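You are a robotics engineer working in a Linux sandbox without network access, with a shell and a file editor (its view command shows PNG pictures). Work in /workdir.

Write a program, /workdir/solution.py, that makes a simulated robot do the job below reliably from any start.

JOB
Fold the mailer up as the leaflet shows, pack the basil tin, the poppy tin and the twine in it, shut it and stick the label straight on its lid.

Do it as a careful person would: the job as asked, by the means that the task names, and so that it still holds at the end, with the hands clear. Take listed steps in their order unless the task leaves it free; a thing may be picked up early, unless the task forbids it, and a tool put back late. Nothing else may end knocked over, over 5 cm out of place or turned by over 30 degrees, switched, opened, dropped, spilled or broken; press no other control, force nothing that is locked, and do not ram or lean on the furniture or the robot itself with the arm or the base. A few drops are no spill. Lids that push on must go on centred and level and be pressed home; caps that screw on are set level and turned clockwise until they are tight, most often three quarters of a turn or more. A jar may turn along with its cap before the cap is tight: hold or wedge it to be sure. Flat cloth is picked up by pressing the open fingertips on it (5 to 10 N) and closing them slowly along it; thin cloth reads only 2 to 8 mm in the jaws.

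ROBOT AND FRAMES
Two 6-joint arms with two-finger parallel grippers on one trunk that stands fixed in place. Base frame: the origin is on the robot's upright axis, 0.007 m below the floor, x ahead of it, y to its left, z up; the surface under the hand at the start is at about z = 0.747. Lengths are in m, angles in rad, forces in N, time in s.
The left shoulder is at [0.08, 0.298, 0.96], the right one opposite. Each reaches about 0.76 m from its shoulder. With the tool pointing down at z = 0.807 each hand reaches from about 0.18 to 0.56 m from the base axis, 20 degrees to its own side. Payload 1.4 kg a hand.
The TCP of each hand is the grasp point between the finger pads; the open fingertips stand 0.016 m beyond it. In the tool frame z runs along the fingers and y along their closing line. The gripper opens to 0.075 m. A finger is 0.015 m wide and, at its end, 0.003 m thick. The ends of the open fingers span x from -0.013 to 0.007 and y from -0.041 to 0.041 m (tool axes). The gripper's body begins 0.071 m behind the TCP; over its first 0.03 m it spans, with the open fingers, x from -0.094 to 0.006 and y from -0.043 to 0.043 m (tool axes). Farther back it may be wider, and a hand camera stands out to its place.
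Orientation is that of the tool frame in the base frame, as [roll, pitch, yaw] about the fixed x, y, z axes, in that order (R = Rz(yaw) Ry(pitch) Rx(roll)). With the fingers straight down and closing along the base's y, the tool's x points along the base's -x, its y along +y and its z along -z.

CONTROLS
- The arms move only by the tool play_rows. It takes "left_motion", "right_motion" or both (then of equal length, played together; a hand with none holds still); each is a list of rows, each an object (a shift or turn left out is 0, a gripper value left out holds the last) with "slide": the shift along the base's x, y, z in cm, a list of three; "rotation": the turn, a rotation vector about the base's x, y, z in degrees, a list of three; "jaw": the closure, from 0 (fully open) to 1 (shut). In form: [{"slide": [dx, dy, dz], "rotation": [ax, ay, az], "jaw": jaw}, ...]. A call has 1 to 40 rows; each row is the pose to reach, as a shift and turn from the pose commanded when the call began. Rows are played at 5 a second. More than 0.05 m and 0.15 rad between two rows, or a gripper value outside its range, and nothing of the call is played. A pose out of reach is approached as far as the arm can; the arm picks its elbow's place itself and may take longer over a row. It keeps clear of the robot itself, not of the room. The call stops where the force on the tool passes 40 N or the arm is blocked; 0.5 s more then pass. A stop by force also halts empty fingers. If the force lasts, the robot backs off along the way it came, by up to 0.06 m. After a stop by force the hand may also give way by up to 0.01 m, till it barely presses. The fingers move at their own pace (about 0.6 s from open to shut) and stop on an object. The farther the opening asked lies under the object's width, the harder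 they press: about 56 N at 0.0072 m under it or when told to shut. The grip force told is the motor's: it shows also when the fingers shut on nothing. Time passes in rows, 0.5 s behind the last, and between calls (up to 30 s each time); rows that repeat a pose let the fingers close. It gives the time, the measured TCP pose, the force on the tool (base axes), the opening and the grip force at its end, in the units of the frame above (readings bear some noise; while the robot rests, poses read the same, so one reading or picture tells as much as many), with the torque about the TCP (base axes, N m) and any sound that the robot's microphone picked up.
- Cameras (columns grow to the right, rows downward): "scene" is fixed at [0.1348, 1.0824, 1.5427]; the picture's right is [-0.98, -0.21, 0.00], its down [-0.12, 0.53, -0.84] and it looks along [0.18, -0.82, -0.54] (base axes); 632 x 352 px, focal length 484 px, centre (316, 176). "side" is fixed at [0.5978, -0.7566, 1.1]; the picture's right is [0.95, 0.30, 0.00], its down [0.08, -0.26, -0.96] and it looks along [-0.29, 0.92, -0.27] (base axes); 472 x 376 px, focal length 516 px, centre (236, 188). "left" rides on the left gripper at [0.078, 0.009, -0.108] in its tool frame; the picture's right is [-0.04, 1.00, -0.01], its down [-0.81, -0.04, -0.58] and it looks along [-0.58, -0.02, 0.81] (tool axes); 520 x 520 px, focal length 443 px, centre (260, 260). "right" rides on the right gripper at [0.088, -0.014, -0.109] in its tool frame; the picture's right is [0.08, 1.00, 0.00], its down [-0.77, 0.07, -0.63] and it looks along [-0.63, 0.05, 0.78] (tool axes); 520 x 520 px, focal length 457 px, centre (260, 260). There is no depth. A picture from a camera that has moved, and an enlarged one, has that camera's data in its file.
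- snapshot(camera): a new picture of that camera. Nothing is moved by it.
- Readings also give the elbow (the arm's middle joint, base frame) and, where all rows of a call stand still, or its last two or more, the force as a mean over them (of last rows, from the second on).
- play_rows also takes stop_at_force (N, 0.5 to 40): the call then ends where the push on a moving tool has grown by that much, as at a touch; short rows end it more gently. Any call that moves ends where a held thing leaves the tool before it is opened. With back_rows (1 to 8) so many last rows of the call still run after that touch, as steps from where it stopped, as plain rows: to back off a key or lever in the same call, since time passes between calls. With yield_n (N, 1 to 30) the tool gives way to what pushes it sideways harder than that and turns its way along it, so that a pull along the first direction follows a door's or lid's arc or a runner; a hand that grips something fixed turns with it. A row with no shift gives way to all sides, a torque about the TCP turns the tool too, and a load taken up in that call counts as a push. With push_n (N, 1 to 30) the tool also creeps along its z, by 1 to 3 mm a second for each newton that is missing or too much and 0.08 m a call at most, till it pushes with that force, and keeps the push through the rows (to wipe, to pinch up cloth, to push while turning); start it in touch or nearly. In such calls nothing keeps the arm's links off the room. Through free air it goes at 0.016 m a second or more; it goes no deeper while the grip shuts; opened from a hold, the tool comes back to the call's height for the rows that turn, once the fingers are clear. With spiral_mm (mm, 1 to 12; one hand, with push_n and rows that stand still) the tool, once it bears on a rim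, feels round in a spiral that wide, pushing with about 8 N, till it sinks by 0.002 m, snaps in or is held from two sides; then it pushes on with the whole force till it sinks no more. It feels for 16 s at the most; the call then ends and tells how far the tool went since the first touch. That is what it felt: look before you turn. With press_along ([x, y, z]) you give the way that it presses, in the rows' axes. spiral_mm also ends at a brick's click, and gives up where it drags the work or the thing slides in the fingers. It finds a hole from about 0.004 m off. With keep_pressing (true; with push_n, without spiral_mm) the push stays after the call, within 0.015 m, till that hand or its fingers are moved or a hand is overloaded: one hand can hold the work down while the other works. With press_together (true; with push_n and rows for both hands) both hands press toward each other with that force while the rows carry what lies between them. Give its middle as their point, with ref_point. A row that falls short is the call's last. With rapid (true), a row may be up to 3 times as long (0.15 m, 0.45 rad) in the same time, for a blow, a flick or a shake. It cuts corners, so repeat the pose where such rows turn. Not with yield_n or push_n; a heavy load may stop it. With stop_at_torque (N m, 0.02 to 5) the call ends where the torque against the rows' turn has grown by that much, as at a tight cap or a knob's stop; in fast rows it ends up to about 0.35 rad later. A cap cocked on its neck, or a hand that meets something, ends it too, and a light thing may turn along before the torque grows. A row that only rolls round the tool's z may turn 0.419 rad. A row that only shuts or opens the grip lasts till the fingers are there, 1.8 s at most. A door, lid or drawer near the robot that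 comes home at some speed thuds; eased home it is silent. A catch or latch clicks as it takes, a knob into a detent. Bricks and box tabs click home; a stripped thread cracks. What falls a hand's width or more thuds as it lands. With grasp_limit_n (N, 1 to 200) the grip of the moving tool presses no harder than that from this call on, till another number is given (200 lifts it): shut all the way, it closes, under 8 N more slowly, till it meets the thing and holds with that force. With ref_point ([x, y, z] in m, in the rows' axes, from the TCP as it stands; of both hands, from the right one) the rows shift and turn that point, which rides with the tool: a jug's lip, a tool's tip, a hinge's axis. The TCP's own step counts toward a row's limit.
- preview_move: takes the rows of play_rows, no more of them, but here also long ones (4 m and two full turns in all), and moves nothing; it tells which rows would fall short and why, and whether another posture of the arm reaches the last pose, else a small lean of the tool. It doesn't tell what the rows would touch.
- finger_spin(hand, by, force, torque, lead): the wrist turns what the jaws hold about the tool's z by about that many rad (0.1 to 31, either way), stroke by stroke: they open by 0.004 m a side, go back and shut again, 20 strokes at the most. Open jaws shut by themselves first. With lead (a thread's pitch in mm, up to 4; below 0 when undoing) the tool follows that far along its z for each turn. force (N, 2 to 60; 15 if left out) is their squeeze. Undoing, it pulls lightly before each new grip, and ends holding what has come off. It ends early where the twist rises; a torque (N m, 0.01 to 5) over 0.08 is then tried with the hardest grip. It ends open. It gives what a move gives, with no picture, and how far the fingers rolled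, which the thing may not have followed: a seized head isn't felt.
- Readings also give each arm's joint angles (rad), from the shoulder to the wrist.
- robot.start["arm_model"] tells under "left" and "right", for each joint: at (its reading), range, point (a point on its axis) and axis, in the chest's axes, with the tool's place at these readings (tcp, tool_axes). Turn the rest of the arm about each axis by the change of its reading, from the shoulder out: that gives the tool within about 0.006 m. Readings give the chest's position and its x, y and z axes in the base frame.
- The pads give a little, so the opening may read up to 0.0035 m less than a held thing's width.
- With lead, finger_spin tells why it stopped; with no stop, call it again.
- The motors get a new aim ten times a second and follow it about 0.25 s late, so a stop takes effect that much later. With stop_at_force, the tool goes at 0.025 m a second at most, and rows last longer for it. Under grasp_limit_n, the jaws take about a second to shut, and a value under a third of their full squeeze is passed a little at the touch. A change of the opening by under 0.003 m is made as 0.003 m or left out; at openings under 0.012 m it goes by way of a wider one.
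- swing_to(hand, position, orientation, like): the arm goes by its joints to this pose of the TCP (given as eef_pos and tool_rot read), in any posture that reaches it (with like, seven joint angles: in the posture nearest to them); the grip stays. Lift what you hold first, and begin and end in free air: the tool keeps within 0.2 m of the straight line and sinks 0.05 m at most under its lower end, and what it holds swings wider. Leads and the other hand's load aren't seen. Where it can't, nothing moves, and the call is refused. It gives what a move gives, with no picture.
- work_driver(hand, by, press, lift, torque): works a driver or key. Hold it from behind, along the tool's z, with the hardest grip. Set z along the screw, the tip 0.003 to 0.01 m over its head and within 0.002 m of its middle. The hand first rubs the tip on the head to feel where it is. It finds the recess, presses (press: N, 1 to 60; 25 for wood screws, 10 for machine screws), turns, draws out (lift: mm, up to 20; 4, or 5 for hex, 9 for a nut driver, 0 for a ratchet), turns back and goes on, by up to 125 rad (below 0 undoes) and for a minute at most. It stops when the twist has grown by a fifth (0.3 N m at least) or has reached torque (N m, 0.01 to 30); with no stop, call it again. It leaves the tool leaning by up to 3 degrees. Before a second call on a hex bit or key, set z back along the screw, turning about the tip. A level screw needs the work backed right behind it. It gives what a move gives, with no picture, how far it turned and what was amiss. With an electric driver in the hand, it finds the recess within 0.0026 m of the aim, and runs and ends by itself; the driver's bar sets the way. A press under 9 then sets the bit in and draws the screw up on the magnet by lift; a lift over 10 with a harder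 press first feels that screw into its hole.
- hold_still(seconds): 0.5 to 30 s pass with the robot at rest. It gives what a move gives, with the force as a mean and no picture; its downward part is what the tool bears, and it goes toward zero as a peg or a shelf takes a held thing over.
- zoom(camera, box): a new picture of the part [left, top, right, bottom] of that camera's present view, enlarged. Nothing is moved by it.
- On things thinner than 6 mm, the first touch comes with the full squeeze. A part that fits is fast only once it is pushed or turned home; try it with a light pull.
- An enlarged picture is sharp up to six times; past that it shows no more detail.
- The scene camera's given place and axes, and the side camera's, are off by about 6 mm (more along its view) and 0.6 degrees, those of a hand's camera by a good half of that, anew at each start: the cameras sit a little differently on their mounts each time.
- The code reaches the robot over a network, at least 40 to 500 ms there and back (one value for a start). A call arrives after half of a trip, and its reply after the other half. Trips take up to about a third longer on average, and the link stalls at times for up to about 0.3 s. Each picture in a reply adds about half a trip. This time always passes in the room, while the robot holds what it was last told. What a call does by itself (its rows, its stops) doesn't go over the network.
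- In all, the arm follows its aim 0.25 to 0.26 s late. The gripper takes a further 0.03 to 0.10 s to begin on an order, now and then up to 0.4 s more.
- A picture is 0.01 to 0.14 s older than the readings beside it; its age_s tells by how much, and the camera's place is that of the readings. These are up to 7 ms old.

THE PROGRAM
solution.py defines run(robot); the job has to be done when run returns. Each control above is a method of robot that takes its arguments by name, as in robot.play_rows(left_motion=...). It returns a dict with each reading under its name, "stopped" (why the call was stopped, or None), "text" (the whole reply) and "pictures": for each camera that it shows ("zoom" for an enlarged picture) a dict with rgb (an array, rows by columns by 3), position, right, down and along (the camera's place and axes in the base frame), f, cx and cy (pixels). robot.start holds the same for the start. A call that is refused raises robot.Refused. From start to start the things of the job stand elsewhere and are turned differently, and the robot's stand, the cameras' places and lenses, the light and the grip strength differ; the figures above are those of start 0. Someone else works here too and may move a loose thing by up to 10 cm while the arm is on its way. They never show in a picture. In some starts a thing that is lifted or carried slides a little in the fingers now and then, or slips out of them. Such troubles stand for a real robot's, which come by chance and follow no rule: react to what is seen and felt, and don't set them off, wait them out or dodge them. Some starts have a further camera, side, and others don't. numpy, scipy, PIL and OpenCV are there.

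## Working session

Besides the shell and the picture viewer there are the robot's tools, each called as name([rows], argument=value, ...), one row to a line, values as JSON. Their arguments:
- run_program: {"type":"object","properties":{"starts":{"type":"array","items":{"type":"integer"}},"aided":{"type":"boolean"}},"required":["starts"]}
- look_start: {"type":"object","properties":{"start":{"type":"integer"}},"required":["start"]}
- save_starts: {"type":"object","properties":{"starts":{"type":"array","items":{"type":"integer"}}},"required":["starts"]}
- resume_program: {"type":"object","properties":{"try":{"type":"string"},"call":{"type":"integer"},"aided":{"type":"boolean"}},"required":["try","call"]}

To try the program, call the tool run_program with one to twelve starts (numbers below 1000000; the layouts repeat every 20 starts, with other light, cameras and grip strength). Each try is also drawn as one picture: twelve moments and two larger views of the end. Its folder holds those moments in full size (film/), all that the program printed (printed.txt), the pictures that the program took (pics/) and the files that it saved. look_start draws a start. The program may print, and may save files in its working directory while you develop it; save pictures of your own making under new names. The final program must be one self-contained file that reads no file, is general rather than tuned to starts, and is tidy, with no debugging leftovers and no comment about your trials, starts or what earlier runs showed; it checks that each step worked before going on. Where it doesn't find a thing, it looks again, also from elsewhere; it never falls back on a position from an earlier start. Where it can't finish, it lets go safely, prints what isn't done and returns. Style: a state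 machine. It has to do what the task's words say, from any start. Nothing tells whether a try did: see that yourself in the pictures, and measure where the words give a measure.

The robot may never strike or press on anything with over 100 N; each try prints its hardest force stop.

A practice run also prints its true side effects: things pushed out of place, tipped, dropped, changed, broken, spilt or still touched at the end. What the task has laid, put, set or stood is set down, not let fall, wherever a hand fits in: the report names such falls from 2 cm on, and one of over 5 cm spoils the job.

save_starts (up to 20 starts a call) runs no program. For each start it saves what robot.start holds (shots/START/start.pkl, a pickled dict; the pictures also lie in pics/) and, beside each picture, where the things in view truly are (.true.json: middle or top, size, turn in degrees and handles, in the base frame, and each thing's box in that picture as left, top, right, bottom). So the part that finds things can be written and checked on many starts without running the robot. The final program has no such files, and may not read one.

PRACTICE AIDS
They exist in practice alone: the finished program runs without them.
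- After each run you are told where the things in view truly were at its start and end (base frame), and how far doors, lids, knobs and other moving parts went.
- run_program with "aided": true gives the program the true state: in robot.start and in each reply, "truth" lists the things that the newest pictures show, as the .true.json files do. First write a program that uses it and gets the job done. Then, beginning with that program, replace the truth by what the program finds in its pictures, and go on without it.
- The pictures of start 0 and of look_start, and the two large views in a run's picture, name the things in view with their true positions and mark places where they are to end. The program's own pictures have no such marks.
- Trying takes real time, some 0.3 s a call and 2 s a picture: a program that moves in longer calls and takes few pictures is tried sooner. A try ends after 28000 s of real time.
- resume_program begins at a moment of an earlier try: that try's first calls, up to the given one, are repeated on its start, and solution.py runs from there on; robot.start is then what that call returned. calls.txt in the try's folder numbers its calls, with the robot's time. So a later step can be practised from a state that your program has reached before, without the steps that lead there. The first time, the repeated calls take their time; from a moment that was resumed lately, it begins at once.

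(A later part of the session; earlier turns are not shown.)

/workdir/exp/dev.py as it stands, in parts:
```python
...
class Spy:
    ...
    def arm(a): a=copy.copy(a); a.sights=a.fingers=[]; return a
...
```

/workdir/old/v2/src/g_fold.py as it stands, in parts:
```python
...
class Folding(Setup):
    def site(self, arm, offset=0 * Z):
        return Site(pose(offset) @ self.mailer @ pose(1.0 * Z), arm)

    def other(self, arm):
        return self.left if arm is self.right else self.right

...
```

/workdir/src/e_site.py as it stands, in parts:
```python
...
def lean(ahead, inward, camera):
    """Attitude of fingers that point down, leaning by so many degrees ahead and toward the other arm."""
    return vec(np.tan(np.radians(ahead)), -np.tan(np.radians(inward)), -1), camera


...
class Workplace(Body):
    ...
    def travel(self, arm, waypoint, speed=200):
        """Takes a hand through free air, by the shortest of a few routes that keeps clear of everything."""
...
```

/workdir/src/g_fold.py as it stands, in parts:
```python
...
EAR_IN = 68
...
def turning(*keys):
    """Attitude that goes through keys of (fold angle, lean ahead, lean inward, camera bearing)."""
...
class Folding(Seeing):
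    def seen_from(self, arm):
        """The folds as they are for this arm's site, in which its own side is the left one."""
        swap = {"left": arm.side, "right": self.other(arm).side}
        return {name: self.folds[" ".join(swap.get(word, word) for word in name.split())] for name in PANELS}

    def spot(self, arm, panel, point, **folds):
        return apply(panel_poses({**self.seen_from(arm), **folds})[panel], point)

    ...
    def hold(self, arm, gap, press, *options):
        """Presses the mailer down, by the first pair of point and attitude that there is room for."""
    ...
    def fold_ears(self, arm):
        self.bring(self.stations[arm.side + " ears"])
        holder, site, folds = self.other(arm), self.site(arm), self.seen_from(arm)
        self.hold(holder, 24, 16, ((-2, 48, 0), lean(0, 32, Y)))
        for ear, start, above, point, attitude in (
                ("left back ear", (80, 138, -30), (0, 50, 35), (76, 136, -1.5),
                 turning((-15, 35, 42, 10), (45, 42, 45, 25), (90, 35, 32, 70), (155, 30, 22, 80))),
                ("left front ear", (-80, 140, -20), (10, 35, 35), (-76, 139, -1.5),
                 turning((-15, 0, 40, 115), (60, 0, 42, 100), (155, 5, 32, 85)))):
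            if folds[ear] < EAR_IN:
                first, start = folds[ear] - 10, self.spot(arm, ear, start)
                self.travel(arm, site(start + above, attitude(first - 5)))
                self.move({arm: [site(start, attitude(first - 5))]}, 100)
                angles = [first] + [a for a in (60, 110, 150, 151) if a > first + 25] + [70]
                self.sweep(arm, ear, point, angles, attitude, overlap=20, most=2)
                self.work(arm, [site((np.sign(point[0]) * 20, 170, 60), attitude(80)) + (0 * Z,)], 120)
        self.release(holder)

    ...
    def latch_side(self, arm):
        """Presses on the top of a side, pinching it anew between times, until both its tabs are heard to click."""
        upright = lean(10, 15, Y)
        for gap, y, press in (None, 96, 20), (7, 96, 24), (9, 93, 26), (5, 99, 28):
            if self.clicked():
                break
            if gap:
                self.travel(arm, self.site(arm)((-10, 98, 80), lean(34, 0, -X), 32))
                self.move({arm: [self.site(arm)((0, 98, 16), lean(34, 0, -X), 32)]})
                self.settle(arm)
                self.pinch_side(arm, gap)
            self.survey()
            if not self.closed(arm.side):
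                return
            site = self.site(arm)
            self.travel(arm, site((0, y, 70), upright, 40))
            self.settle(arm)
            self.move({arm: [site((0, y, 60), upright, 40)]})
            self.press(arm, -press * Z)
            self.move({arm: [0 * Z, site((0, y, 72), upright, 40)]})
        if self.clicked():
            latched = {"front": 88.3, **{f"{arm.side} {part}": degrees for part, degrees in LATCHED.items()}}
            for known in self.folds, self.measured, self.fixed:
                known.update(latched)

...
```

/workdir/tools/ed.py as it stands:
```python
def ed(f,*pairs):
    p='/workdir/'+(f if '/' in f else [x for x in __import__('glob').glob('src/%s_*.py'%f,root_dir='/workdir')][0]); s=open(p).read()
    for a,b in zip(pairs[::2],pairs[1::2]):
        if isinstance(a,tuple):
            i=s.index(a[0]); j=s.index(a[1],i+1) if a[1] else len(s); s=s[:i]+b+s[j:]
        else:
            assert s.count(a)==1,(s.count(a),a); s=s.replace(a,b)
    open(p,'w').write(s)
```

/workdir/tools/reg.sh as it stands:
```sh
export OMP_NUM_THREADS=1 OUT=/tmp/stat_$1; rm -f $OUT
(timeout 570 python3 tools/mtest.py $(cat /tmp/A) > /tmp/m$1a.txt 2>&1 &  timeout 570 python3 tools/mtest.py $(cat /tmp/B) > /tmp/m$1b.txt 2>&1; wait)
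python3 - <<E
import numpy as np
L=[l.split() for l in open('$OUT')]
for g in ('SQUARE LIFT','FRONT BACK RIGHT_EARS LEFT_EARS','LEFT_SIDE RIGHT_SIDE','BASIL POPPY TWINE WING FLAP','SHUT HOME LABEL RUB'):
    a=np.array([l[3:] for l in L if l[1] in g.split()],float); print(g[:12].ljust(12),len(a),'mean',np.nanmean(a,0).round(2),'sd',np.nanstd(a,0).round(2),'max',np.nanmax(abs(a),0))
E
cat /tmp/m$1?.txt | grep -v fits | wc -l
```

```bash
cd /workdir; sed -i '/^== panel$/d;/^(lengths > 2)$/d' src/cc_shape.py; bash tools/reg.sh 2; cat /tmp/m2?.txt | grep -v fits| grep -v ' RW=11' | sed 's/start//' | cut -c1-90
```

```text
SQUARE LIFT  105 mean [ 0.36 -0.17 -0.06 -1.43  0.98] sd [1.47 1.51 0.16 1.43 0.05] max [4.   3.9  0.36 5.7  1.  ]
FRONT BACK R 178 mean [ 1.27 -0.32  0.    0.18  0.97] sd [1.18 1.23 0.15 0.64 0.02] max [3.3  3.   0.48 3.1  1.  ]
LEFT_SIDE RI 142 mean [ 1.31 -0.29 -0.13  0.08  0.93] sd [1.3  1.44 0.28 0.75 0.04] max [3.9  4.7  1.79 2.4  0.99]
BASIL POPPY  150 mean [ 2.56  0.16 -0.04 -1.16  0.95] sd [1.29 1.49 0.27 0.08 0.02] max [4.7  3.7  0.96 1.7  0.98]
SHUT HOME LA 112 mean [ 1.96 -0.25 -0.14 -1.26  0.93] sd [1.14 1.44 0.26 0.36 0.06] max [3.7  3.8  1.02 2.3  0.99]
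29
121 SHUT 715 0.92(0.91) [ 3. -2.] -0.1 Fl=54/41
132 LABEL 788 0.51(0.49) [-28.   2.] -1.8 
136 RIGHT_SIDE 490 0.94(0.77) [2. 2.] 0.0 RI=18/51 RT=90/57
203 SQUARE 140 0.86(0.86) [-4.  2.] 0.2 B=-6/-0
203 SQUARE 150 0.83(0.83) [-4.  3.] 0.2 B=-8/-0
203 SQUARE 160 0.84(0.84) [-4.  3.] 0.3 B=-8/-0
203 LABEL 690 0.50(0.85) [-2.  0.] -0.4 
206 LABEL 710 0.34(0.22) [ 5. -1.] -3.5 
126 LEFT_SIDE 464 0.91(0.88) [ 1. -2.] -0.3 LFE=77/90
126 LEFT_SIDE 510 0.94(0.96) [ 1. -3.] -0.1 LI=100/65 LT=12/43
126 LEFT_SIDE 516 0.98(0.98) [ 1. -2.] -0.3 LI=99/65 LT=11/43
126 LEFT_SIDE 524 0.68(0.85) [ 3. -5.] -1.8 LI=97/65 LT=10/43
126 LEFT_SIDE 530 0.91(0.91) [ 2. -3.] -0.4 LI=98/65 LT=11/43
137 FLAP 681 0.88(0.90) [ 3. -2.] -0.3 Fl=15/1
123 BASIL 509 0.55(0.83) [1. 2.] -0.4 LW=0/16
123 POPPY 539 0.54(0.84) [1. 3.] -0.3 LW=0/16
123 TWINE 571 0.55(0.85) [1. 3.] -0.3 LW=0/16
123 WING 579 0.91(0.87) [0. 4.] -0.5 LW=1/16
```

```bash
cd /workdir; python3 - <<'EOF'
exec(open('tools/ed.py').read())
ed('g', '"front": 88.3', '"front": 89.3',
("        holder, site, folds = self.other(arm), self.site(arm), self.seen_from(arm)\n","                self.travel(arm, site(start + above"),
"""        holder, site = self.other(arm), self.site(arm)
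        self.hold(holder, 24, 16, ((-2, 48, 0), lean(0, 32, Y)))
        for ear, outmost, start, above, point, attitude in (
                ("left back ear", 0, (80, 138, -30), (0, 50, 35), (76, 136, -1.5),
                 turning((-15, 35, 42, 10), (45, 42, 45, 25), (90, 35, 32, 70), (155, 30, 22, 80))),
                ("left front ear", -36, (-80, 140, -20), (10, 35, 35), (-76, 139, -1.5),
                 turning((-15, 0, 40, 115), (60, 0, 42, 100), (155, 5, 32, 85)))):
            name = ear.replace("left", arm.side)
            if self.folds[name] < EAR_IN:
                self.folds[name] = min(self.folds[name], outmost)
                first, start = self.folds[name] - 10, self.spot(arm, ear, start)
""")
EOF
sed -n '/def fold_ears/,/def lid_grip/p' src/g_fold.py; ./mk "GLANCE='SHUT (pinched|lid 70)'; TRIES={}"; python3 /tmp/r.py | head -6; cat tools/dry.py | head -60
```

```text
    def fold_ears(self, arm):
        self.bring(self.stations[arm.side + " ears"])
        holder, site = self.other(arm), self.site(arm)
        self.hold(holder, 24, 16, ((-2, 48, 0), lean(0, 32, Y)))
        for ear, outmost, start, above, point, attitude in (
                ("left back ear", 0, (80, 138, -30), (0, 50, 35), (76, 136, -1.5),
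                 turning((-15, 35, 42, 10), (45, 42, 45, 25), (90, 35, 32, 70), (155, 30, 22, 80))),
                ("left front ear", -36, (-80, 140, -20), (10, 35, 35), (-76, 139, -1.5),
                 turning((-15, 0, 40, 115), (60, 0, 42, 100), (155, 5, 32, 85)))):
            name = ear.replace("left", arm.side)
            if self.folds[name] < EAR_IN:
                self.folds[name] = min(self.folds[name], outmost)
                first, start = self.folds[name] - 10, self.spot(arm, ear, start)
                self.travel(arm, site(start + above, attitude(first - 5)))
                self.move({arm: [site(start, attitude(first - 5))]}, 100)
                angles = [first] + [a for a in (60, 110, 150, 151) if a > first + 25] + [70]
                self.sweep(arm, ear, point, angles, attitude, overlap=20, most=2)
                self.work(arm, [site((np.sign(point[0]) * 20, 170, 60), attitude(80)) + (0 * Z,)], 120)
        self.release(holder)

    def lid_grip(self, arm, degrees, lift=0, following=1.0):
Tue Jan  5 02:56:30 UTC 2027
0 0.00 [369. -16. 742.] 2.9 {'F': 91, 'B': 65, 'LFE': -42, 'LBE': -2, 'RFE': 75, 'RBE': 80}
410 0.97 [368. -14. 742.] 2.9 {'F': 90, 'B': 64, 'LFE': -41, 'LBE': -2, 'RFE': 75, 'RBE': 82}
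410 0.97 [368. -14. 742.] 3.0 {'F': 90, 'B': 64, 'LFE': -40, 'LBE': -2, 'RFE': 75, 'RBE': 82}
440 0.96 [368. -15. 742.] 2.9 {'F': 90, 'B': 63, 'LFE': -41, 'LBE': 83, 'RFE': 75, 'RBE': 82}
461 0.97 [369. -14. 742.] 3.0 {'F': 90, 'B': 63, 'LFE': -41, 'LBE': 83, 'RFE': 75, 'RBE': 82}
482 0.97 [369. -15. 742.] 3.0 {'F': 90, 'B': 63, 'LFE': -41, 'LBE': 82, 'RFE': 75, 'RBE': 82}
# kinematic rehearsal of the whole job on saved layouts
import glob,sys,os
os.chdir('/tmp')
for f in sorted(glob.glob('/workdir/src/*.py'))+['/workdir/exp/dev.py','/workdir/tools/lay.py']: exec(compile(open(f).read(),f,'exec'))
VERB=os.environ.get('V'); FOOT={'left':[],'right':[]}
say=lambda *a: print(*a) if VERB else None
class Fake:
    class Refused(Exception): pass
    grip={"left":0,"right":0}
    def __init__(s,k): s.start=pickle.load(open(f'/workdir/shots/{k}/start.pkl','rb')); s.n=s.t=0; s.k=k
    def snapshot(s,camera): return s.start
def card_green_at(*a): return .3
finger_edges=sight_blank=lambda *a:None
lim=lambda n: -11 if 'hands' in n or 'tin' in n else 0
_jn=Arm.joints_near; DEV={}
def jn(a,T):
    q=_jn(a,T); k=SEQ[-1]+a.side[0]; DEV[k]=max(DEV.get(k,0),np.degrees(apart(a.tip_at(q,0,a.errors),T)[1])); return q
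Arm.joints_near=jn
class DryJob(Job):
    def find_mailer(s):
        s.clear_view(); s.mailer=true_state(list(LAY[s.robot.k].values()))[0]
    def measure(s,p,d=0): return 1
    def held_label(s,h): s.view(s.left,apply(s.right.tip@h,20*X),240); return s.right.tip@h
    def label_near(s,p,e): return e
    def reach_for(s,n,t,h): s.travel(s.left,(s.grip(s.foot(n),t,h,40),OPEN)); return s.foot(n)
    def glance(s,t): pass
    def take_lid(s,a): w=s.width; s.width=2.5; Job.take_lid(s,a); s.width=w
    def drag(s,g):
        m=s.mailer; Job.drag(s,g); v=min(box_distance(apply(inv(s.feeder),card_points(blend(m,g,t),s.folds)),(-20,-61,-99),(101,61,2)).min() for t in np.linspace(.2,1,6))
        if v<15: s.bad.setdefault(s.step_name+'/drag',[]).append({'card':v})
    def hold(s,arm,gap,press,*o):
        v=max(s.ease(arm,[s.site(arm)(*x,gap)],s.gauge(arm,'card')) for x in o); Job.hold(s,arm,gap,press,*o)
        if v<8: s.bad.setdefault(s.step_name+'/hold',[]).append({'ease':v})
    def settle(s,*a,**k): pass
    def fold_wing(s,a): s.width=5; Job.fold_wing(s,a); s.width=0
    def look(s,a): a.mount=np.eye(4); return s.scene_view
    def label_in(s,p,g=0): return lab(s.robot.k)
    def find_again(s,n): s.view(s.left,s.goods[n].top,230)
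    def goods_in(s,p): return {n:Good(1000*vec(*t['centre'][:2],t['foot_top_z'][1]),500*t['size'][0]) for n in GOODS for t in [LAY[s.robot.k][n]] if s.step_name=='FIND'}
    def pick_up(s,n,*a): s.width=2*s.goods[n].radius; s.target=n; Job.pick_up(s,n,*a)
    def set_down(s,n,f,*a): Job.set_down(s,n,f,*a); s.width=0; s.target=None; s.notes.append(f'{n[0]}{f[:2].round().astype(int)}') if s.step_name=='CLEAR' or a[-1]<50 else 0
    def checkpoint(s,step,k): s.step_name=step.name; say(step.name); SEQ.append(step.name)
    def play(s,aims,**k):
        s.robot.n+=1; s.heard+='click'*any(a.push[2]<-19 or a.gap_aim==40 for a in aims); s.robot.t+=.7; worst={}
        for step in zip(*aims.values()):
            s.robot.t+=.2
            for arm,(q,gap) in zip(aims,step): arm.q=q; arm.gap_aim=gap; arm.gap=max(gap,s.width); arm.slack=0*q
            if s.mailer is None: continue
            for arm in aims:
                p,r=arm.balls(arm.q,arm.gap); o=s.other(arm); b,rb=o.balls(o.q,o.gap)
                d=dict(joint=arm.chain.margin(arm.q+arm.bend(arm.q)@arm.push)*100,hands=(cdist(p,b)-r[:,None]-rb).min()-15,stand=(box_distance(p,(-200,-440,0),(174,440,853))-r).min(),table=(p[:,2]-r)[r>10].min()-s.table)
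                if s.feeder is not None and s.step_name!='LABEL': d['feeder']=(feeder_distance(s.feeder,p)-r).min()
                d.update({n:(g.distance(p)-r).min() for n,g in s.goods.items() if n!=s.target})
                for n,v in d.items(): worst[arm.side[0]+':'+n]=min(v,worst.get(arm.side[0]+':'+n,99))
                fr=[f.name for f in traceback.extract_stack()]
                if 'travel' not in fr and 'drag' not in fr and s.step_name in('FRONT','LIFT','BACK','LEFT_EARS','RIGHT_EARS','LEFT_SIDE','RIGHT_SIDE','WING','SHUT'):
                    m=apply(inv(s.mailer),p); FOOT[arm.side].append((s.step_name,m,r))
        w=' '.join(f'{n}={v:.0f}' for n,v in worst.items() if v<lim(n))
        if w: s.bad.setdefault(s.step_name+'/'+[f for f in fr if f not in('move','play','work')][-1],[]).append({n:v for n,v in worst.items() if v<lim(n)})
Arm.lead=lambda a,q,w,p:q; Arm.short=lambda a:0*Z
```

run_program(starts=[212,213,214,215,216,217,218,219,220,221,222,223], aided=true)

```text
start 212: the program ran to its end; ended at 1730 s after 843 calls; force stops 0; side effects: none; picture: runs/092_start212/film.png
truly, at the start (base frame, m): mailer middle [0.28, -0.038, 0.741], turned -94.0 degrees; basil tin middle [0.48, 0.193, 0.748], turned -18.0 degrees; mailer inside top [0.284, -0.038, 0.742], turned -94.0 degrees; poppy tin middle [0.599, 0.181, 0.748], turned -43.0 degrees; twine middle [0.672, 0.34, 0.749], turned -25.0 degrees; label middle [0.513, -0.249, 0.814], turned -114.0 degrees; mailer front wall middle [0.199, -0.032, 0.741], turned to -0.0 degrees (shut 90.0, open 0.0); mailer right outer wall middle [0.27, -0.169, 0.741], turned to -0.0 degrees (shut 90.0, open 0.0); mailer right front ear middle [0.191, -0.156, 0.741], turned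 to -0.0 degrees (shut 90.0, open 0.0); mailer back wall middle [0.361, -0.044, 0.741], turned to -0.0 degrees (shut 90.0, open 0.0); mailer right wall top middle [0.268, -0.199, 0.741], turned to 0.0 degrees (shut 90.0, open 0.0); mailer right back ear middle [0.351, -0.167, 0.741], turned to 0.0 degrees (shut 90.0, open 0.0); mailer right inner wall middle [0.266, -0.23, 0.741], turned to 0.0 degrees (shut 90.0, open 0.0); mailer left outer wall middle [0.289, 0.093, 0.741], turned to -0.0 degrees (shut 90.0, open 0.0); mailer left front ear middle [0.209, 0.091, 0.741], turned to -0.0 degrees (shut 90.0, open 0.0); mailer lid middle [0.441, -0.05, 0.741], turned to -0.0 degrees (shut 90.0, open 0.0)
truly, at the end (base frame, m): mailer middle [0.389, -0.034, 0.741], turned -87.0 degrees; basil tin middle [0.405, -0.083, 0.751], turned -33.0 degrees; mailer inside top [0.393, -0.034, 0.742], turned -87.0 degrees; poppy tin middle [0.394, 0.019, 0.751], turned -43.0 degrees; twine middle [0.374, -0.032, 0.752], turned -34.0 degrees; label middle [0.394, -0.054, 0.795], turned -88.0 degrees; mailer right wall top middle [0.393, -0.134, 0.796], turned to 81.1 degrees (shut 90.0, open 0.0); mailer right front ear middle [0.362, -0.135, 0.767], turned to 89.5 degrees (shut 90.0, open 0.0); mailer right lid wing middle [0.393, -0.125, 0.773], turned to 92.4 degrees (shut 90.0, open 0.0); mailer right inner wall middle [0.393, -0.13, 0.77], turned to 98.1 degrees (shut 90.0, open 0.0); mailer right outer wall middle [0.393, -0.137, 0.768], turned to 89.6 degrees (shut 90.0, open 0.0); mailer front wall middle [0.334, -0.036, 0.768], turned to 89.3 degrees (shut 90.0, open 0.0); mailer tuck flap middle [0.337, -0.036, 0.767], turned to 88.1 degrees (shut 90.0, open 0.0);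 mailer lid middle [0.389, -0.034, 0.793], turned to 91.4 degrees (shut 90.0, open 0.0); mailer right back ear middle [0.423, -0.133, 0.766], turned to 89.5 degrees (shut 90.0, open 0.0); mailer back wall middle [0.442, -0.032, 0.768], turned to 91.1 degrees (shut 90.0, open 0.0)
truly, parts that move: mailer front wall turns from 90 (shut) to 0 (open) degrees: -0 at the start, -0 to 160.8 on the way, 89.3 at the end; mailer right outer wall turns from 90 (shut) to 0 (open) degrees: -0 at the start, -0.1 to 90.5 on the way, 89.6 at the end; mailer right front ear turns from 90 (shut) to 0 (open) degrees: -0 at the start, -77.6 to 145.2 on the way, 89.5 at the end; mailer back wall turns from 90 (shut) to 0 (open) degrees: -0 at the start, -0 to 91.4 on the way, 91.1 at the end; mailer right wall top turns from 90 (shut) to 0 (open) degrees: 0 at the start, -0.3 to 99.2 on the way, 81.1 at the end; mailer right back ear turns from 90 (shut) to 0 (open) degrees: 0 at the start, -3.2 to 155.2 on the way, 89.5 at the end; mailer right inner wall turns from 90 (shut) to 0 (open) degrees: 0 at the start, -0.1 to 105.2 on the way, 98.1 at the end; mailer left outer wall turns from 90 (shut) to 0 (open) degrees: -0 at the start, -0.1 to 92 on the way, 89.5 at the end
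Trouble in packing the twine: the twine has moved
Trouble in folding the lid's right wing in: the fingers missed the right wing
The label lies 3 mm and 1 degrees from its place.
label at [  4.5 -20.4  54.5] -0.5
FIND CLEAR2 SQUARE LIFT3 FRONT BACK RIGHT_EARS LEFT_EARS LEFT_SIDE RIGHT_SIDE2 BASIL POPPY TWINE3 WING2 FLAP SHUT HOME LABEL RUB

start 213: the program ran to its end; ended at 1859 s after 878 calls; force stops 2, the hardest at 47 N; side effects: none; picture: runs/092_start213/film.png
truly, at the start (base frame, m): mailer middle [0.29, -0.156, 0.741], turned -113.0 degrees; basil tin middle [0.364, 0.215, 0.748], turned 39.0 degrees; mailer inside top [0.293, -0.157, 0.742], turned -113.0 degrees; poppy tin middle [0.584, 0.275, 0.748], turned 104.0 degrees; twine middle [0.55, 0.153, 0.75], turned 116.0 degrees; label middle [0.545, -0.483, 0.814], turned -95.0 degrees; mailer back wall middle [0.364, -0.188, 0.741], turned to -0.0 degrees (shut 90.0, open 0.0); mailer front wall middle [0.215, -0.124, 0.741], turned to -0.0 degrees (shut 90.0, open 0.0); mailer right outer wall middle [0.237, -0.276, 0.741], turned to -0.0 degrees (shut 90.0, open 0.0); mailer left outer wall middle [0.342, -0.036, 0.741], turned to -0.0 degrees (shut 90.0, open 0.0); mailer right back ear middle [0.314, -0.301, 0.741], turned to 0.0 degrees (shut 90.0, open 0.0); mailer right front ear middle [0.167, -0.237, 0.741], turned to -0.0 degrees (shut 90.0, open 0.0); mailer left back ear middle [0.412, -0.074, 0.741], turned to 0.0 degrees (shut 90.0, open 0.0); mailer left front ear middle [0.265, -0.011, 0.741], turned to -0.0 degrees (shut 90.0, open 0.0); mailer right wall top middle [0.225, -0.304, 0.741], turned to 0.0 degrees (shut 90.0, open 0.0); mailer lid middle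 [0.438, -0.22, 0.741], turned to -0.0 degrees (shut 90.0, open 0.0)
truly, at the end (base frame, m): mailer middle [0.375, -0.026, 0.741], turned -89.0 degrees; basil tin middle [0.389, -0.07, 0.751], turned 40.0 degrees; mailer inside top [0.379, -0.025, 0.742], turned -89.0 degrees; poppy tin middle [0.392, 0.032, 0.751], turned 88.0 degrees; twine middle [0.362, -0.023, 0.753], turned 131.0 degrees; label middle [0.377, -0.044, 0.795], turned -89.0 degrees; mailer right wall top middle [0.377, -0.126, 0.796], turned to 80.9 degrees (shut 90.0, open 0.0); mailer right front ear middle [0.347, -0.126, 0.767], turned to 89.5 degrees (shut 90.0, open 0.0); mailer right outer wall middle [0.378, -0.129, 0.768], turned to 89.6 degrees (shut 90.0, open 0.0); mailer right inner wall middle [0.377, -0.122, 0.77], turned to 98.2 degrees (shut 90.0, open 0.0); mailer right lid wing middle [0.378, -0.116, 0.773], turned to 95.1 degrees (shut 90.0, open 0.0); mailer right back ear middle [0.407, -0.125, 0.766], turned to 89.5 degrees (shut 90.0, open 0.0); label feeder middle [0.586, -0.486, 0.777], turned -95.0 degrees
truly, parts that move: mailer back wall turns from 90 (shut) to 0 (open) degrees: -0 at the start, -0 to 91.4 on the way, 91.1 at the end; mailer front wall turns from 90 (shut) to 0 (open) degrees: -0 at the start, -0 to 160.9 on the way, 89.4 at the end; mailer right outer wall turns from 90 (shut) to 0 (open) degrees: -0 at the start, -0 to 90.5 on the way, 89.6 at the end; mailer left outer wall turns from 90 (shut) to 0 (open) degrees: -0 at the start, -0.1 to 91.7 on the way, 89.6 at the end; mailer right back ear turns from 90 (shut) to 0 (open) degrees: 0 at the start, -2.7 to 153.9 on the way, 89.5 at the end; mailer right front ear turns from 90 (shut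) to 0 (open) degrees: -0 at the start, -77.8 to 146.9 on the way, 89.5 at the end; mailer left back ear turns from 90 (shut) to 0 (open) degrees: 0 at the start, -6.1 to 154 on the way, 89.5 at the end; mailer left front ear turns from 90 (shut) to 0 (open) degrees: -0 at the start, -77.8 to 147.4 on the way, 89.5 at the end
Trouble in closing the left side: a move was stopped: stopped in row 2 (left hand): the force on the tool passed its limit at 43 N (the readings are from after the stop); the commanded pose is now the measured one
Trouble in closing the left side: a move was stopped: stopped in row 2 (left hand): the force on the tool passed its limit at 47 N (the readings are from after the stop); the commanded pose is now the measured one
The label lies 1 mm and 0 degrees from its place.
label at [  1.5 -18.4  54.4] -0.3
FIND CLEAR SQUARE LIFT2 FRONT BACK RIGHT_EARS LEFT_EARS LEFT_SIDE4 RIGHT_SIDE BASIL POPPY TWINE WING FLAP SHUT HOME LABEL RUB

start 214: the program ran to its end; ended at 1121 s after 581 calls; force stops 0; side effects: none; picture: runs/092_start214/film.png
truly, at the start (base frame, m): mailer middle [0.384, 0.048, 0.733], turned -81.0 degrees; basil tin middle [0.427, 0.345, 0.74], turned -116.0 degrees; mailer inside top [0.388, 0.049, 0.734], turned -81.0 degrees; poppy tin middle [0.471, 0.236, 0.74], turned 139.0 degrees; twine middle [0.628, 0.292, 0.741], turned 84.0 degrees; label middle [0.534, -0.232, 0.806], turned -71.0 degrees; mailer left inner wall middle [0.354, 0.238, 0.733], turned to 0.0 degrees (shut 90.0, open 0.0); mailer left wall top middle [0.358, 0.208, 0.733], turned to 0.0 degrees (shut 90.0, open 0.0); mailer left outer wall middle [0.363, 0.177, 0.733], turned to -0.0 degrees (shut 90.0, open 0.0);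 mailer left front ear middle [0.285, 0.158, 0.733], turned to -0.0 degrees (shut 90.0, open 0.0); mailer left back ear middle [0.444, 0.183, 0.733], turned to 0.0 degrees (shut 90.0, open 0.0); mailer front wall middle [0.303, 0.035, 0.733], turned to 0.0 degrees (shut 90.0, open 0.0); mailer left lid wing middle [0.526, 0.184, 0.733], turned to 0.0 degrees (shut 90.0, open 0.0); mailer back wall middle [0.464, 0.061, 0.733], turned to -0.0 degrees (shut 90.0, open 0.0); mailer lid middle [0.543, 0.073, 0.733], turned to -0.0 degrees (shut 90.0, open 0.0); label feeder middle [0.572, -0.219, 0.769], turned -71.0 degrees
truly, at the end (base frame, m): mailer middle [0.221, -0.008, 0.733], turned -52.0 degrees; basil tin middle [0.512, 0.369, 0.74], turned -116.0 degrees; mailer inside top [0.224, -0.006, 0.734], turned -52.0 degrees; poppy tin middle [0.404, 0.398, 0.74], turned 64.0 degrees; twine middle [0.628, 0.292, 0.741], turned 84.0 degrees; label middle [0.534, -0.232, 0.806], turned -71.0 degrees; mailer right front ear middle [0.239, -0.144, 0.758], turned to -40.1 degrees (shut 90.0, open 0.0); mailer front wall middle [0.177, -0.042, 0.76], turned to 87.7 degrees (shut 90.0, open 0.0); mailer right outer wall middle [0.302, -0.111, 0.733], turned to 0.1 degrees (shut 90.0, open 0.0); mailer right wall top middle [0.321, -0.135, 0.733], turned to -0.2 degrees (shut 90.0, open 0.0); mailer right lid wing middle [0.39, -0.017, 0.813], turned to 0.0 degrees (shut 90.0, open 0.0); mailer right inner wall middle [0.34, -0.159, 0.733], turned to 0.2 degrees (shut 90.0, open 0.0); mailer right back ear middle [0.354, -0.06, 0.752], turned to -1.4 degrees (shut 90.0, open 0.0); mailer lid middle [0.32, 0.071, 0.812], turned to 0.7 degrees (shut 90.0, open 0.0); mailer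 back wall middle [0.278, 0.037, 0.753], turned to 47.3 degrees (shut 90.0, open 0.0); mailer tuck flap middle [0.36, 0.102, 0.869], turned to 0.1 degrees (shut 90.0, open 0.0)
truly, parts that move: mailer left inner wall turns from 90 (shut) to 0 (open) degrees: 0 at the start, -0.1 to 0.2 on the way, 0.2 at the end; mailer left wall top turns from 90 (shut) to 0 (open) degrees: 0 at the start, -0.3 to 0.1 on the way, 0.1 at the end; mailer left outer wall turns from 90 (shut) to 0 (open) degrees: -0 at the start, -0.1 to 4.4 on the way, -0.1 at the end; mailer left front ear turns from 90 (shut) to 0 (open) degrees: -0 at the start, -77.7 to -0 on the way, -31.4 at the end; mailer left back ear turns from 90 (shut) to 0 (open) degrees: 0 at the start, 0 to 0 on the way, 0 at the end; mailer front wall turns from 90 (shut) to 0 (open) degrees: 0 at the start, 0 to 160.9 on the way, 87.7 at the end; mailer left lid wing turns from 90 (shut) to 0 (open) degrees: 0 at the start, 0 to 44.4 on the way, 19.6 at the end; mailer back wall turns from 90 (shut) to 0 (open) degrees: -0 at the start, -0 to 99.8 on the way, 47.3 at the end
Trouble in raising the back wall: a move fell short
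Trouble in raising the back wall: a move fell short
Trouble in raising the back wall: a move fell short
Not done: raising the back wall; folding the right ears in; folding the left ears in; closing the left side; closing the right side; packing the basil tin; packing the poppy tin; packing the twine; folding the lid's right wing in; folding the lid's left wing and its flap in; shutting the lid; pressing the lid home; sticking the label on; pressing the label down
label at [ 106.8 -370.    73.2] -19.3
FIND CLEAR2 SQUARE LIFT2 FRONT2 BACK4

start 215: the program ran to its end; ended at 1631 s after 766 calls; force stops 0; side effects: none; picture: runs/092_start215/film.png
truly, at the start (base frame, m): mailer middle [0.3, 0.015, 0.736], turned -69.0 degrees; basil tin middle [0.363, 0.41, 0.743], turned 96.0 degrees; mailer inside top [0.303, 0.016, 0.738], turned -69.0 degrees; poppy tin middle [0.622, 0.294, 0.743], turned -142.0 degrees; twine middle [0.519, 0.22, 0.745], turned -155.0 degrees; label middle [0.516, -0.175, 0.81], turned -102.0 degrees; mailer front wall middle [0.224, -0.014, 0.736], turned to -0.0 degrees (shut 90.0, open 0.0); mailer right front ear middle [0.268, -0.129, 0.736], turned to -0.0 degrees (shut 90.0, open 0.0); mailer right outer wall middle [0.346, -0.108, 0.736], turned to -0.0 degrees (shut 90.0, open 0.0); mailer right wall top middle [0.357, -0.137, 0.736], turned to 0.0 degrees (shut 90.0, open 0.0); mailer back wall middle [0.376, 0.043, 0.736], turned to -0.0 degrees (shut 90.0, open 0.0); mailer right back ear middle [0.418, -0.073, 0.736], turned to 0.0 degrees (shut 90.0, open 0.0); mailer right inner wall middle [0.368, -0.165, 0.736], turned to 0.0 degrees (shut 90.0, open 0.0); mailer left front ear middle [0.181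, 0.102, 0.736], turned to -0.0 degrees (shut 90.0, open 0.0); mailer left outer wall middle [0.253, 0.137, 0.736], turned to -0.0 degrees (shut 90.0, open 0.0); mailer left inner wall middle [0.232, 0.194, 0.736], turned to 0.0 degrees (shut 90.0, open 0.0)
truly, at the end (base frame, m): mailer middle [0.375, -0.014, 0.736], turned -89.0 degrees; basil tin middle [0.385, -0.06, 0.746], turned 126.0 degrees; mailer inside top [0.379, -0.014, 0.738], turned -89.0 degrees; poppy tin middle [0.39, 0.032, 0.746], turned -144.0 degrees; twine middle [0.362, -0.013, 0.748], turned 174.0 degrees; label middle [0.375, -0.032, 0.791], turned -90.0 degrees; mailer right wall top middle [0.377, -0.114, 0.792], turned to 80.6 degrees (shut 90.0, open 0.0); mailer right front ear middle [0.346, -0.114, 0.763], turned to 89.5 degrees (shut 90.0, open 0.0); mailer left wall top middle [0.374, 0.087, 0.792], turned to 80.7 degrees (shut 90.0, open 0.0); mailer right outer wall middle [0.377, -0.117, 0.764], turned to 89.6 degrees (shut 90.0, open 0.0); mailer right inner wall middle [0.377, -0.11, 0.765], turned to 98.5 degrees (shut 90.0, open 0.0); mailer right lid wing middle [0.377, -0.104, 0.769], turned to 93.7 degrees (shut 90.0, open 0.0); mailer left front ear middle [0.343, 0.086, 0.763], turned to 89.5 degrees (shut 90.0, open 0.0); mailer left outer wall middle [0.374, 0.09, 0.764], turned to 89.6 degrees (shut 90.0, open 0.0); mailer right back ear middle [0.407, -0.113, 0.762], turned to 89.5 degrees (shut 90.0, open 0.0); mailer left inner wall middle [0.374, 0.083, 0.765], turned to 98.5 degrees (shut 90.0, open 0.0)
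truly, parts that move: mailer front wall turns from 90 (shut) to 0 (open) degrees: -0 at the start, -0 to 160.7 on the way, 89.4 at the end; mailer right front ear turns from 90 (shut) to 0 (open) degrees: -0 at the start, -76.9 to 141.5 on the way, 89.5 at the end; mailer right outer wall turns from 90 (shut) to 0 (open) degrees: -0 at the start, -0 to 90.5 on the way, 89.6 at the end; mailer right wall top turns from 90 (shut) to 0 (open) degrees: 0 at the start, -0.3 to 98.5 on the way, 80.6 at the end; mailer back wall turns from 90 (shut) to 0 (open) degrees: -0 at the start, -0 to 91.4 on the way, 91 at the end; mailer right back ear turns from 90 (shut) to 0 (open) degrees: 0 at the start, -3.5 to 153.4 on the way, 89.5 at the end; mailer right inner wall turns from 90 (shut) to 0 (open) degrees: 0 at the start, 0 to 102.9 on the way, 98.5 at the end; mailer left front ear turns from 90 (shut) to 0 (open) degrees: -0 at the start, -76.9 to 148.1 on the way, 89.5 at the end
The label lies 3 mm and 1 degrees from its place.
label at [ -0.7 -18.5  54.7] -0.9
FIND CLEAR3 SQUARE LIFT2 FRONT BACK RIGHT_EARS LEFT_EARS LEFT_SIDE RIGHT_SIDE BASIL POPPY TWINE WING FLAP SHUT HOME LABEL RUB

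start 216: the program ran to its end; ended at 1603 s after 749 calls; force stops 0; side effects: none; picture: runs/092_start216/film.png
truly, at the start (base frame, m): mailer middle [0.346, 0.18, 0.742], turned -94.0 degrees; basil tin middle [0.514, 0.418, 0.749], turned -172.0 degrees; mailer inside top [0.35, 0.18, 0.743], turned -94.0 degrees; poppy tin middle [0.342, 0.429, 0.749], turned -162.0 degrees; twine middle [0.35, 0.486, 0.751], turned -178.0 degrees; label middle [0.477, -0.143, 0.816], turned -106.0 degrees; mailer right front ear middle [0.257, 0.063, 0.742], turned to -0.0 degrees (shut 90.0, open 0.0); mailer right outer wall middle [0.336, 0.05, 0.742], turned to -0.0 degrees (shut 90.0, open 0.0); mailer right wall top middle [0.334, 0.019, 0.742], turned to 0.0 degrees (shut 90.0, open 0.0); mailer right inner wall middle [0.332, -0.011, 0.742], turned to 0.0 degrees (shut 90.0, open 0.0); mailer front wall middle [0.265, 0.186, 0.742], turned to -0.0 degrees (shut 90.0, open 0.0); mailer right back ear middle [0.417, 0.051, 0.742], turned to 0.0 degrees (shut 90.0, open 0.0); mailer back wall middle [0.427, 0.174, 0.742], turned to -0.0 degrees (shut 90.0, open 0.0); mailer right lid wing middle [0.499, 0.057, 0.742], turned to 0.0 degrees (shut 90.0, open 0.0); mailer left front ear middle [0.275, 0.309, 0.742], turned to -0.0 degrees (shut 90.0, open 0.0); mailer lid middle [0.507, 0.168, 0.742], turned to -0.0 degrees (shut 90.0, open 0.0)
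truly, at the end (base frame, m): mailer middle [0.39, 0.097, 0.742], turned -85.0 degrees; basil tin middle [0.406, 0.047, 0.752], turned -123.0 degrees; mailer inside top [0.394, 0.097, 0.743], turned -85.0 degrees; poppy tin middle [0.397, 0.141, 0.752], turned 129.0 degrees; twine middle [0.373, 0.091, 0.754], turned -169.0 degrees; label middle [0.392, 0.076, 0.796], turned -85.0 degrees; label feeder middle [0.515, -0.154, 0.778], turned -106.0 degrees
truly, parts that move: mailer right front ear turns from 90 (shut) to 0 (open) degrees: -0 at the start, -75.1 to 143.6 on the way, 89.5 at the end; mailer right outer wall turns from 90 (shut) to 0 (open) degrees: -0 at the start, -0.1 to 90.4 on the way, 89.6 at the end; mailer right wall top turns from 90 (shut) to 0 (open) degrees: 0 at the start, -0.3 to 98.9 on the way, 80.4 at the end; mailer right inner wall turns from 90 (shut) to 0 (open) degrees: 0 at the start, -0.1 to 110.2 on the way, 98.7 at the end; mailer front wall turns from 90 (shut) to 0 (open) degrees: -0 at the start, -0 to 160.2 on the way, 89.3 at the end; mailer right back ear turns from 90 (shut) to 0 (open) degrees: 0 at the start, -2.5 to 152.8 on the way, 89.5 at the end; mailer back wall turns from 90 (shut) to 0 (open) degrees: -0 at the start, -0 to 91.4 on the way, 91.1 at the end; mailer right lid wing turns from 90 (shut) to 0 (open) degrees: 0 at the start, 0 to 172 on the way, 95 at the end
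The label lies 3 mm and 0 degrees from its place.
label at [  0.2 -21.1  54. ] 0.0
FIND CLEAR2 SQUARE LIFT2 FRONT BACK RIGHT_EARS LEFT_EARS LEFT_SIDE RIGHT_SIDE BASIL POPPY TWINE WING FLAP SHUT HOME LABEL RUB

start 217: the program ran to its end; ended at 1903 s after 901 calls; force stops 0; side effects: none; picture: runs/092_start217/film.png
truly, at the start (base frame, m): mailer middle [0.401, -0.01, 0.748], turned -109.0 degrees; basil tin middle [0.497, 0.281, 0.756], turned -75.0 degrees; mailer inside top [0.405, -0.011, 0.749], turned -109.0 degrees; poppy tin middle [0.445, 0.327, 0.756], turned -100.0 degrees; twine middle [0.657, 0.223, 0.757], turned 59.0 degrees; label middle [0.535, -0.274, 0.821], turned -63.0 degrees; mailer right front ear middle [0.284, -0.1, 0.748], turned to -0.0 degrees (shut 90.0, open 0.0); mailer right outer wall middle [0.358, -0.133, 0.748], turned to -0.0 degrees (shut 90.0, open 0.0); mailer front wall middle [0.324, 0.017, 0.748], turned to -0.0 degrees (shut 90.0, open 0.0); mailer right wall top middle [0.347, -0.162, 0.748], turned to 0.0 degrees (shut 90.0, open 0.0); mailer right inner wall middle [0.337, -0.191, 0.748], turned to 0.0 degrees (shut 90.0, open 0.0); mailer right back ear middle [0.436, -0.153, 0.748], turned to 0.0 degrees (shut 90.0, open 0.0); mailer back wall middle [0.478, -0.037, 0.748], turned to -0.0 degrees (shut 90.0, open 0.0); mailer left front ear middle [0.366, 0.133, 0.748], turned to -0.0 degrees (shut 90.0, open 0.0); mailer left outer wall middle [0.444, 0.114, 0.748], turned to -0.0 degrees (shut 90.0, open 0.0); mailer right lid wing middle [0.517, -0.169, 0.748], turned to 0.0 degrees (shut 90.0, open 0.0)
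truly, at the end (base frame, m): mailer middle [0.374, -0.032, 0.748], turned -87.0 degrees; basil tin middle [0.391, -0.084, 0.759], turned -46.0 degrees; mailer inside top [0.378, -0.032, 0.749], turned -87.0 degrees; poppy tin middle [0.384, 0.021, 0.759], turned -94.0 degrees; twine middle [0.362, -0.035, 0.76], turned 62.0 degrees; label middle [0.376, -0.052, 0.802], turned -88.0 degrees; mailer left wall top middle [0.37, 0.068, 0.803], turned to 80.6 degrees (shut 90.0, open 0.0); mailer left front ear middle [0.339, 0.067, 0.774], turned to 89.5 degrees (shut 90.0, open 0.0); mailer left outer wall middle [0.37, 0.072, 0.775], turned to 89.6 degrees (shut 90.0, open 0.0); mailer left inner wall middle [0.37, 0.065, 0.777], turned to 98.6 degrees (shut 90.0, open 0.0)
truly, parts that move: mailer right front ear turns from 90 (shut) to 0 (open) degrees: -0 at the start, -76.3 to 144.2 on the way, 89.5 at the end; mailer right outer wall turns from 90 (shut) to 0 (open) degrees: -0 at the start, -0 to 90.5 on the way, 89.6 at the end; mailer front wall turns from 90 (shut) to 0 (open) degrees: -0 at the start, -0 to 160.5 on the way, 89.4 at the end; mailer right wall top turns from 90 (shut) to 0 (open) degrees: 0 at the start, -0.3 to 99.4 on the way, 80.6 at the end; mailer right inner wall turns from 90 (shut) to 0 (open) degrees: 0 at the start, 0 to 110.2 on the way, 98.6 at the end; mailer right back ear turns from 90 (shut) to 0 (open) degrees: 0 at the start, -3.3 to 149.2 on the way, 89.5 at the end; mailer back wall turns from 90 (shut) to 0 (open) degrees: -0 at the start, -0 to 91.4 on the way, 91 at the end; mailer left front ear turns from 90 (shut) to 0 (open) degrees: -0 at the start, -76.3 to 143.4 on the way, 89.5 at the end
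Trouble in making room beside the blank: the basil tin has moved
Trouble in folding the lid's right wing in: the fingers missed the right wing
Trouble in shutting the lid: the fingers missed the flap
Trouble in shutting the lid: the fingers missed the flap
The label lies 2 mm and 0 degrees from its place.
label at [  0.9 -20.4  54.4] -0.5
FIND CLEAR3 SQUARE LIFT2 FRONT BACK RIGHT_EARS LEFT_EARS LEFT_SIDE RIGHT_SIDE BASIL POPPY TWINE WING2 FLAP SHUT3 HOME LABEL RUB

start 218: the program ran to its end; ended at 1676 s after 817 calls; force stops 0; side effects: none; picture: runs/092_start218/film.png
truly, at the start (base frame, m): mailer middle [0.336, -0.006, 0.745], turned -105.0 degrees; basil tin middle [0.616, 0.108, 0.752], turned 25.0 degrees; mailer inside top [0.34, -0.007, 0.746], turned -105.0 degrees; poppy tin middle [0.483, 0.222, 0.752], turned 69.0 degrees; twine middle [0.652, 0.164, 0.753], turned -14.0 degrees; label middle [0.52, -0.342, 0.819], turned -91.0 degrees; mailer right outer wall middle [0.302, -0.133, 0.745], turned to -0.0 degrees (shut 90.0, open 0.0); mailer right wall top middle [0.295, -0.163, 0.745], turned to 0.0 degrees (shut 90.0, open 0.0); mailer right back ear middle [0.382, -0.146, 0.745], turned to 0.0 degrees (shut 90.0, open 0.0); mailer right front ear middle [0.227, -0.105, 0.745], turned to -0.0 degrees (shut 90.0, open 0.0); mailer right inner wall middle [0.287, -0.192, 0.745], turned to 0.0 degrees (shut 90.0, open 0.0); mailer back wall middle [0.415, -0.027, 0.745], turned to -0.0 degrees (shut 90.0, open 0.0); mailer front wall middle [0.257, 0.014, 0.745], turned to -0.0 degrees (shut 90.0, open 0.0); mailer right lid wing middle [0.464, -0.156, 0.745], turned to 0.0 degrees (shut 90.0, open 0.0); mailer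 left front ear middle [0.29, 0.133, 0.745], turned to -0.0 degrees (shut 90.0, open 0.0); mailer lid middle [0.492, -0.048, 0.745], turned to -0.0 degrees (shut 90.0, open 0.0)
truly, at the end (base frame, m): mailer middle [0.382, -0.018, 0.745], turned -90.0 degrees; basil tin middle [0.396, -0.067, 0.755], turned 7.0 degrees; mailer inside top [0.386, -0.018, 0.746], turned -90.0 degrees; poppy tin middle [0.39, 0.031, 0.755], turned 72.0 degrees; twine middle [0.369, -0.02, 0.756], turned -12.0 degrees; label middle [0.382, -0.039, 0.799], turned -89.0 degrees; mailer right wall top middle [0.381, -0.119, 0.801], turned to 80.8 degrees (shut 90.0, open 0.0); mailer right front ear middle [0.35, -0.118, 0.771], turned to 89.5 degrees (shut 90.0, open 0.0); label feeder middle [0.561, -0.342, 0.781], turned -91.0 degrees; mailer right outer wall middle [0.381, -0.122, 0.773], turned to 89.6 degrees (shut 90.0, open 0.0); mailer right inner wall middle [0.381, -0.115, 0.774], turned to 98.4 degrees (shut 90.0, open 0.0); mailer right lid wing middle [0.381, -0.109, 0.778], turned to 92.7 degrees (shut 90.0, open 0.0); mailer right back ear middle [0.411, -0.119, 0.771], turned to 89.5 degrees (shut 90.0, open 0.0)
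truly, parts that move: mailer right outer wall turns from 90 (shut) to 0 (open) degrees: -0 at the start, -0.1 to 90.4 on the way, 89.6 at the end; mailer right wall top turns from 90 (shut) to 0 (open) degrees: 0 at the start, -0.3 to 99.4 on the way, 80.8 at the end; mailer right back ear turns from 90 (shut) to 0 (open) degrees: 0 at the start, -4.3 to 151.8 on the way, 89.5 at the end; mailer right front ear turns from 90 (shut) to 0 (open) degrees: -0 at the start, -77 to 143.4 on the way, 89.5 at the end; mailer right inner wall turns from 90 (shut) to 0 (open) degrees: 0 at the start, 0 to 99.9 on the way, 98.4 at the end; mailer back wall turns from 90 (shut) to 0 (open) degrees: -0 at the start, -0 to 91.4 on the way, 91.1 at the end; mailer front wall turns from 90 (shut) to 0 (open) degrees: -0 at the start, -0 to 160.7 on the way, 89.3 at the end; mailer right lid wing turns from 90 (shut) to 0 (open) degrees: 0 at the start, 0 to 172 on the way, 92.7 at the end
The label lies 2 mm and 1 degrees from its place.
label at [  0.3 -20.6  53.9] 1.5
FIND CLEAR3 SQUARE LIFT2 FRONT2 BACK RIGHT_EARS LEFT_EARS LEFT_SIDE RIGHT_SIDE BASIL POPPY TWINE WING FLAP SHUT HOME LABEL RUB

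start 219: the program ran to its end; ended at 1584 s after 807 calls; force stops 0; side effects: none; picture: runs/092_start219/film.png
truly, at the start (base frame, m): mailer middle [0.303, -0.035, 0.744], turned -81.0 degrees; basil tin middle [0.541, 0.153, 0.751], turned -123.0 degrees; mailer inside top [0.307, -0.035, 0.746], turned -81.0 degrees; poppy tin middle [0.426, 0.274, 0.751], turned -94.0 degrees; twine middle [0.466, 0.162, 0.753], turned 57.0 degrees; label middle [0.311, -0.448, 0.818], turned -65.0 degrees; mailer right outer wall middle [0.323, -0.165, 0.744], turned to -0.0 degrees (shut 90.0, open 0.0); mailer right wall top middle [0.327, -0.196, 0.744], turned to 0.0 degrees (shut 90.0, open 0.0); mailer right front ear middle [0.242, -0.17, 0.744], turned to -0.0 degrees (shut 90.0, open 0.0); mailer right back ear middle [0.401, -0.146, 0.744], turned to 0.0 degrees (shut 90.0, open 0.0); mailer right inner wall middle [0.332, -0.225, 0.744], turned to 0.0 degrees (shut 90.0, open 0.0); mailer front wall middle [0.223, -0.048, 0.744], turned to -0.0 degrees (shut 90.0, open 0.0); mailer back wall middle [0.384, -0.023, 0.744], turned to -0.0 degrees (shut 90.0, open 0.0); mailer right lid wing middle [0.48, -0.122, 0.744], turned to 0.0 degrees (shut 90.0, open 0.0); mailer lid middle [0.463, -0.011, 0.744], turned to -0.0 degrees (shut 90.0, open 0.0); mailer left outer wall middle [0.284, 0.094, 0.744], turned to -0.0 degrees (shut 90.0, open 0.0)
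truly, at the end (base frame, m): mailer middle [0.37, -0.004, 0.744], turned -90.0 degrees; basil tin middle [0.386, -0.048, 0.754], turned -92.0 degrees; mailer inside top [0.374, -0.004, 0.746], turned -90.0 degrees; poppy tin middle [0.383, 0.044, 0.754], turned -93.0 degrees; twine middle [0.356, -0.004, 0.756], turned 15.0 degrees; label middle [0.371, -0.021, 0.799], turned -91.0 degrees; label feeder middle [0.348, -0.432, 0.78], turned -65.0 degrees; mailer right wall top middle [0.37, -0.104, 0.8], turned to 80.6 degrees (shut 90.0, open 0.0); mailer right front ear middle [0.339, -0.104, 0.771], turned to 89.5 degrees (shut 90.0, open 0.0); mailer right outer wall middle [0.37, -0.107, 0.772], turned to 89.6 degrees (shut 90.0, open 0.0); mailer right inner wall middle [0.37, -0.1, 0.773], turned to 98.5 degrees (shut 90.0, open 0.0); mailer right lid wing middle [0.37, -0.094, 0.777], turned to 95.2 degrees (shut 90.0, open 0.0); mailer right back ear middle [0.4, -0.104, 0.77], turned to 89.5 degrees (shut 90.0, open 0.0)
truly, parts that move: mailer right outer wall turns from 90 (shut) to 0 (open) degrees: -0 at the start, -0.1 to 90.4 on the way, 89.6 at the end; mailer right wall top turns from 90 (shut) to 0 (open) degrees: 0 at the start, -0.3 to 98.7 on the way, 80.6 at the end; mailer right front ear turns from 90 (shut) to 0 (open) degrees: -0 at the start, -76.1 to 144.1 on the way, 89.5 at the end; mailer right back ear turns from 90 (shut) to 0 (open) degrees: 0 at the start, -3.6 to 154.3 on the way, 89.5 at the end; mailer right inner wall turns from 90 (shut) to 0 (open) degrees: 0 at the start, 0 to 106.7 on the way, 98.5 at the end; mailer front wall turns from 90 (shut) to 0 (open) degrees: -0 at the start, -0 to 160.5 on the way, 89.4 at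 the end; mailer back wall turns from 90 (shut) to 0 (open) degrees: -0 at the start, -0 to 91.4 on the way, 91 at the end; mailer right lid wing turns from 90 (shut) to 0 (open) degrees: 0 at the start, 0 to 172 on the way, 95.2 at the end
The label lies 3 mm and 0 degrees from its place.
label at [  1.  -17.2  54.7] -1.0
FIND CLEAR3 SQUARE LIFT2 FRONT2 BACK RIGHT_EARS LEFT_EARS LEFT_SIDE RIGHT_SIDE BASIL POPPY TWINE WING FLAP SHUT HOME LABEL RUB

start 220: the program ran to its end; ended at 2020 s after 788 calls; force stops 0; side effects: none; picture: runs/092_start220/film.png
truly, at the start (base frame, m): mailer middle [0.306, 0.013, 0.749], turned -95.0 degrees; basil tin middle [0.525, 0.293, 0.756], turned -100.0 degrees; mailer inside top [0.31, 0.013, 0.75], turned -95.0 degrees; poppy tin middle [0.252, 0.364, 0.756], turned 78.0 degrees; twine middle [0.325, 0.318, 0.757], turned 119.0 degrees; label middle [0.506, -0.265, 0.822], turned -91.0 degrees; mailer left inner wall middle [0.322, 0.205, 0.749], turned to 0.0 degrees (shut 90.0, open 0.0); mailer right outer wall middle [0.296, -0.117, 0.749], turned to -0.0 degrees (shut 90.0, open 0.0); mailer right front ear middle [0.217, -0.103, 0.749], turned to -0.0 degrees (shut 90.0, open 0.0); mailer left wall top middle [0.319, 0.175, 0.749], turned to 0.0 degrees (shut 90.0, open 0.0); mailer front wall middle [0.225, 0.02, 0.749], turned to -0.0 degrees (shut 90.0, open 0.0); mailer right wall top middle [0.294, -0.148, 0.749], turned to 0.0 degrees (shut 90.0, open 0.0); mailer left outer wall middle [0.317, 0.144, 0.749], turned to -0.0 degrees (shut 90.0, open 0.0); mailer right back ear middle [0.376, -0.116, 0.749], turned to 0.0 degrees (shut 90.0, open 0.0); mailer right inner wall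 middle [0.291, -0.178, 0.749], turned to 0.0 degrees (shut 90.0, open 0.0); mailer left front ear middle [0.236, 0.143, 0.749], turned to -0.0 degrees (shut 90.0, open 0.0)
truly, at the end (base frame, m): mailer middle [0.448, 0.003, 0.749], turned -103.0 degrees; basil tin middle [0.458, 0.371, 0.756], turned -103.0 degrees; mailer inside top [0.452, 0.002, 0.75], turned -103.0 degrees; poppy tin middle [0.252, 0.364, 0.756], turned 78.0 degrees; twine middle [0.559, 0.366, 0.757], turned -121.0 degrees; label middle [0.506, -0.265, 0.822], turned -91.0 degrees; mailer right inner wall middle [0.405, -0.175, 0.772], turned to -1.5 degrees (shut 90.0, open 0.0); label feeder middle [0.546, -0.266, 0.785], turned -91.0 degrees; mailer right wall top middle [0.41, -0.154, 0.751], turned to 45.4 degrees (shut 90.0, open 0.0); mailer right lid wing middle [0.475, -0.119, 0.857], turned to 0.1 degrees (shut 90.0, open 0.0); mailer right front ear middle [0.383, -0.102, 0.775], turned to 43.8 degrees (shut 90.0, open 0.0); mailer right outer wall middle [0.417, -0.125, 0.749], turned to 0.0 degrees (shut 90.0, open 0.0); mailer right back ear middle [0.454, -0.105, 0.775], turned to 81.2 degrees (shut 90.0, open 0.0)
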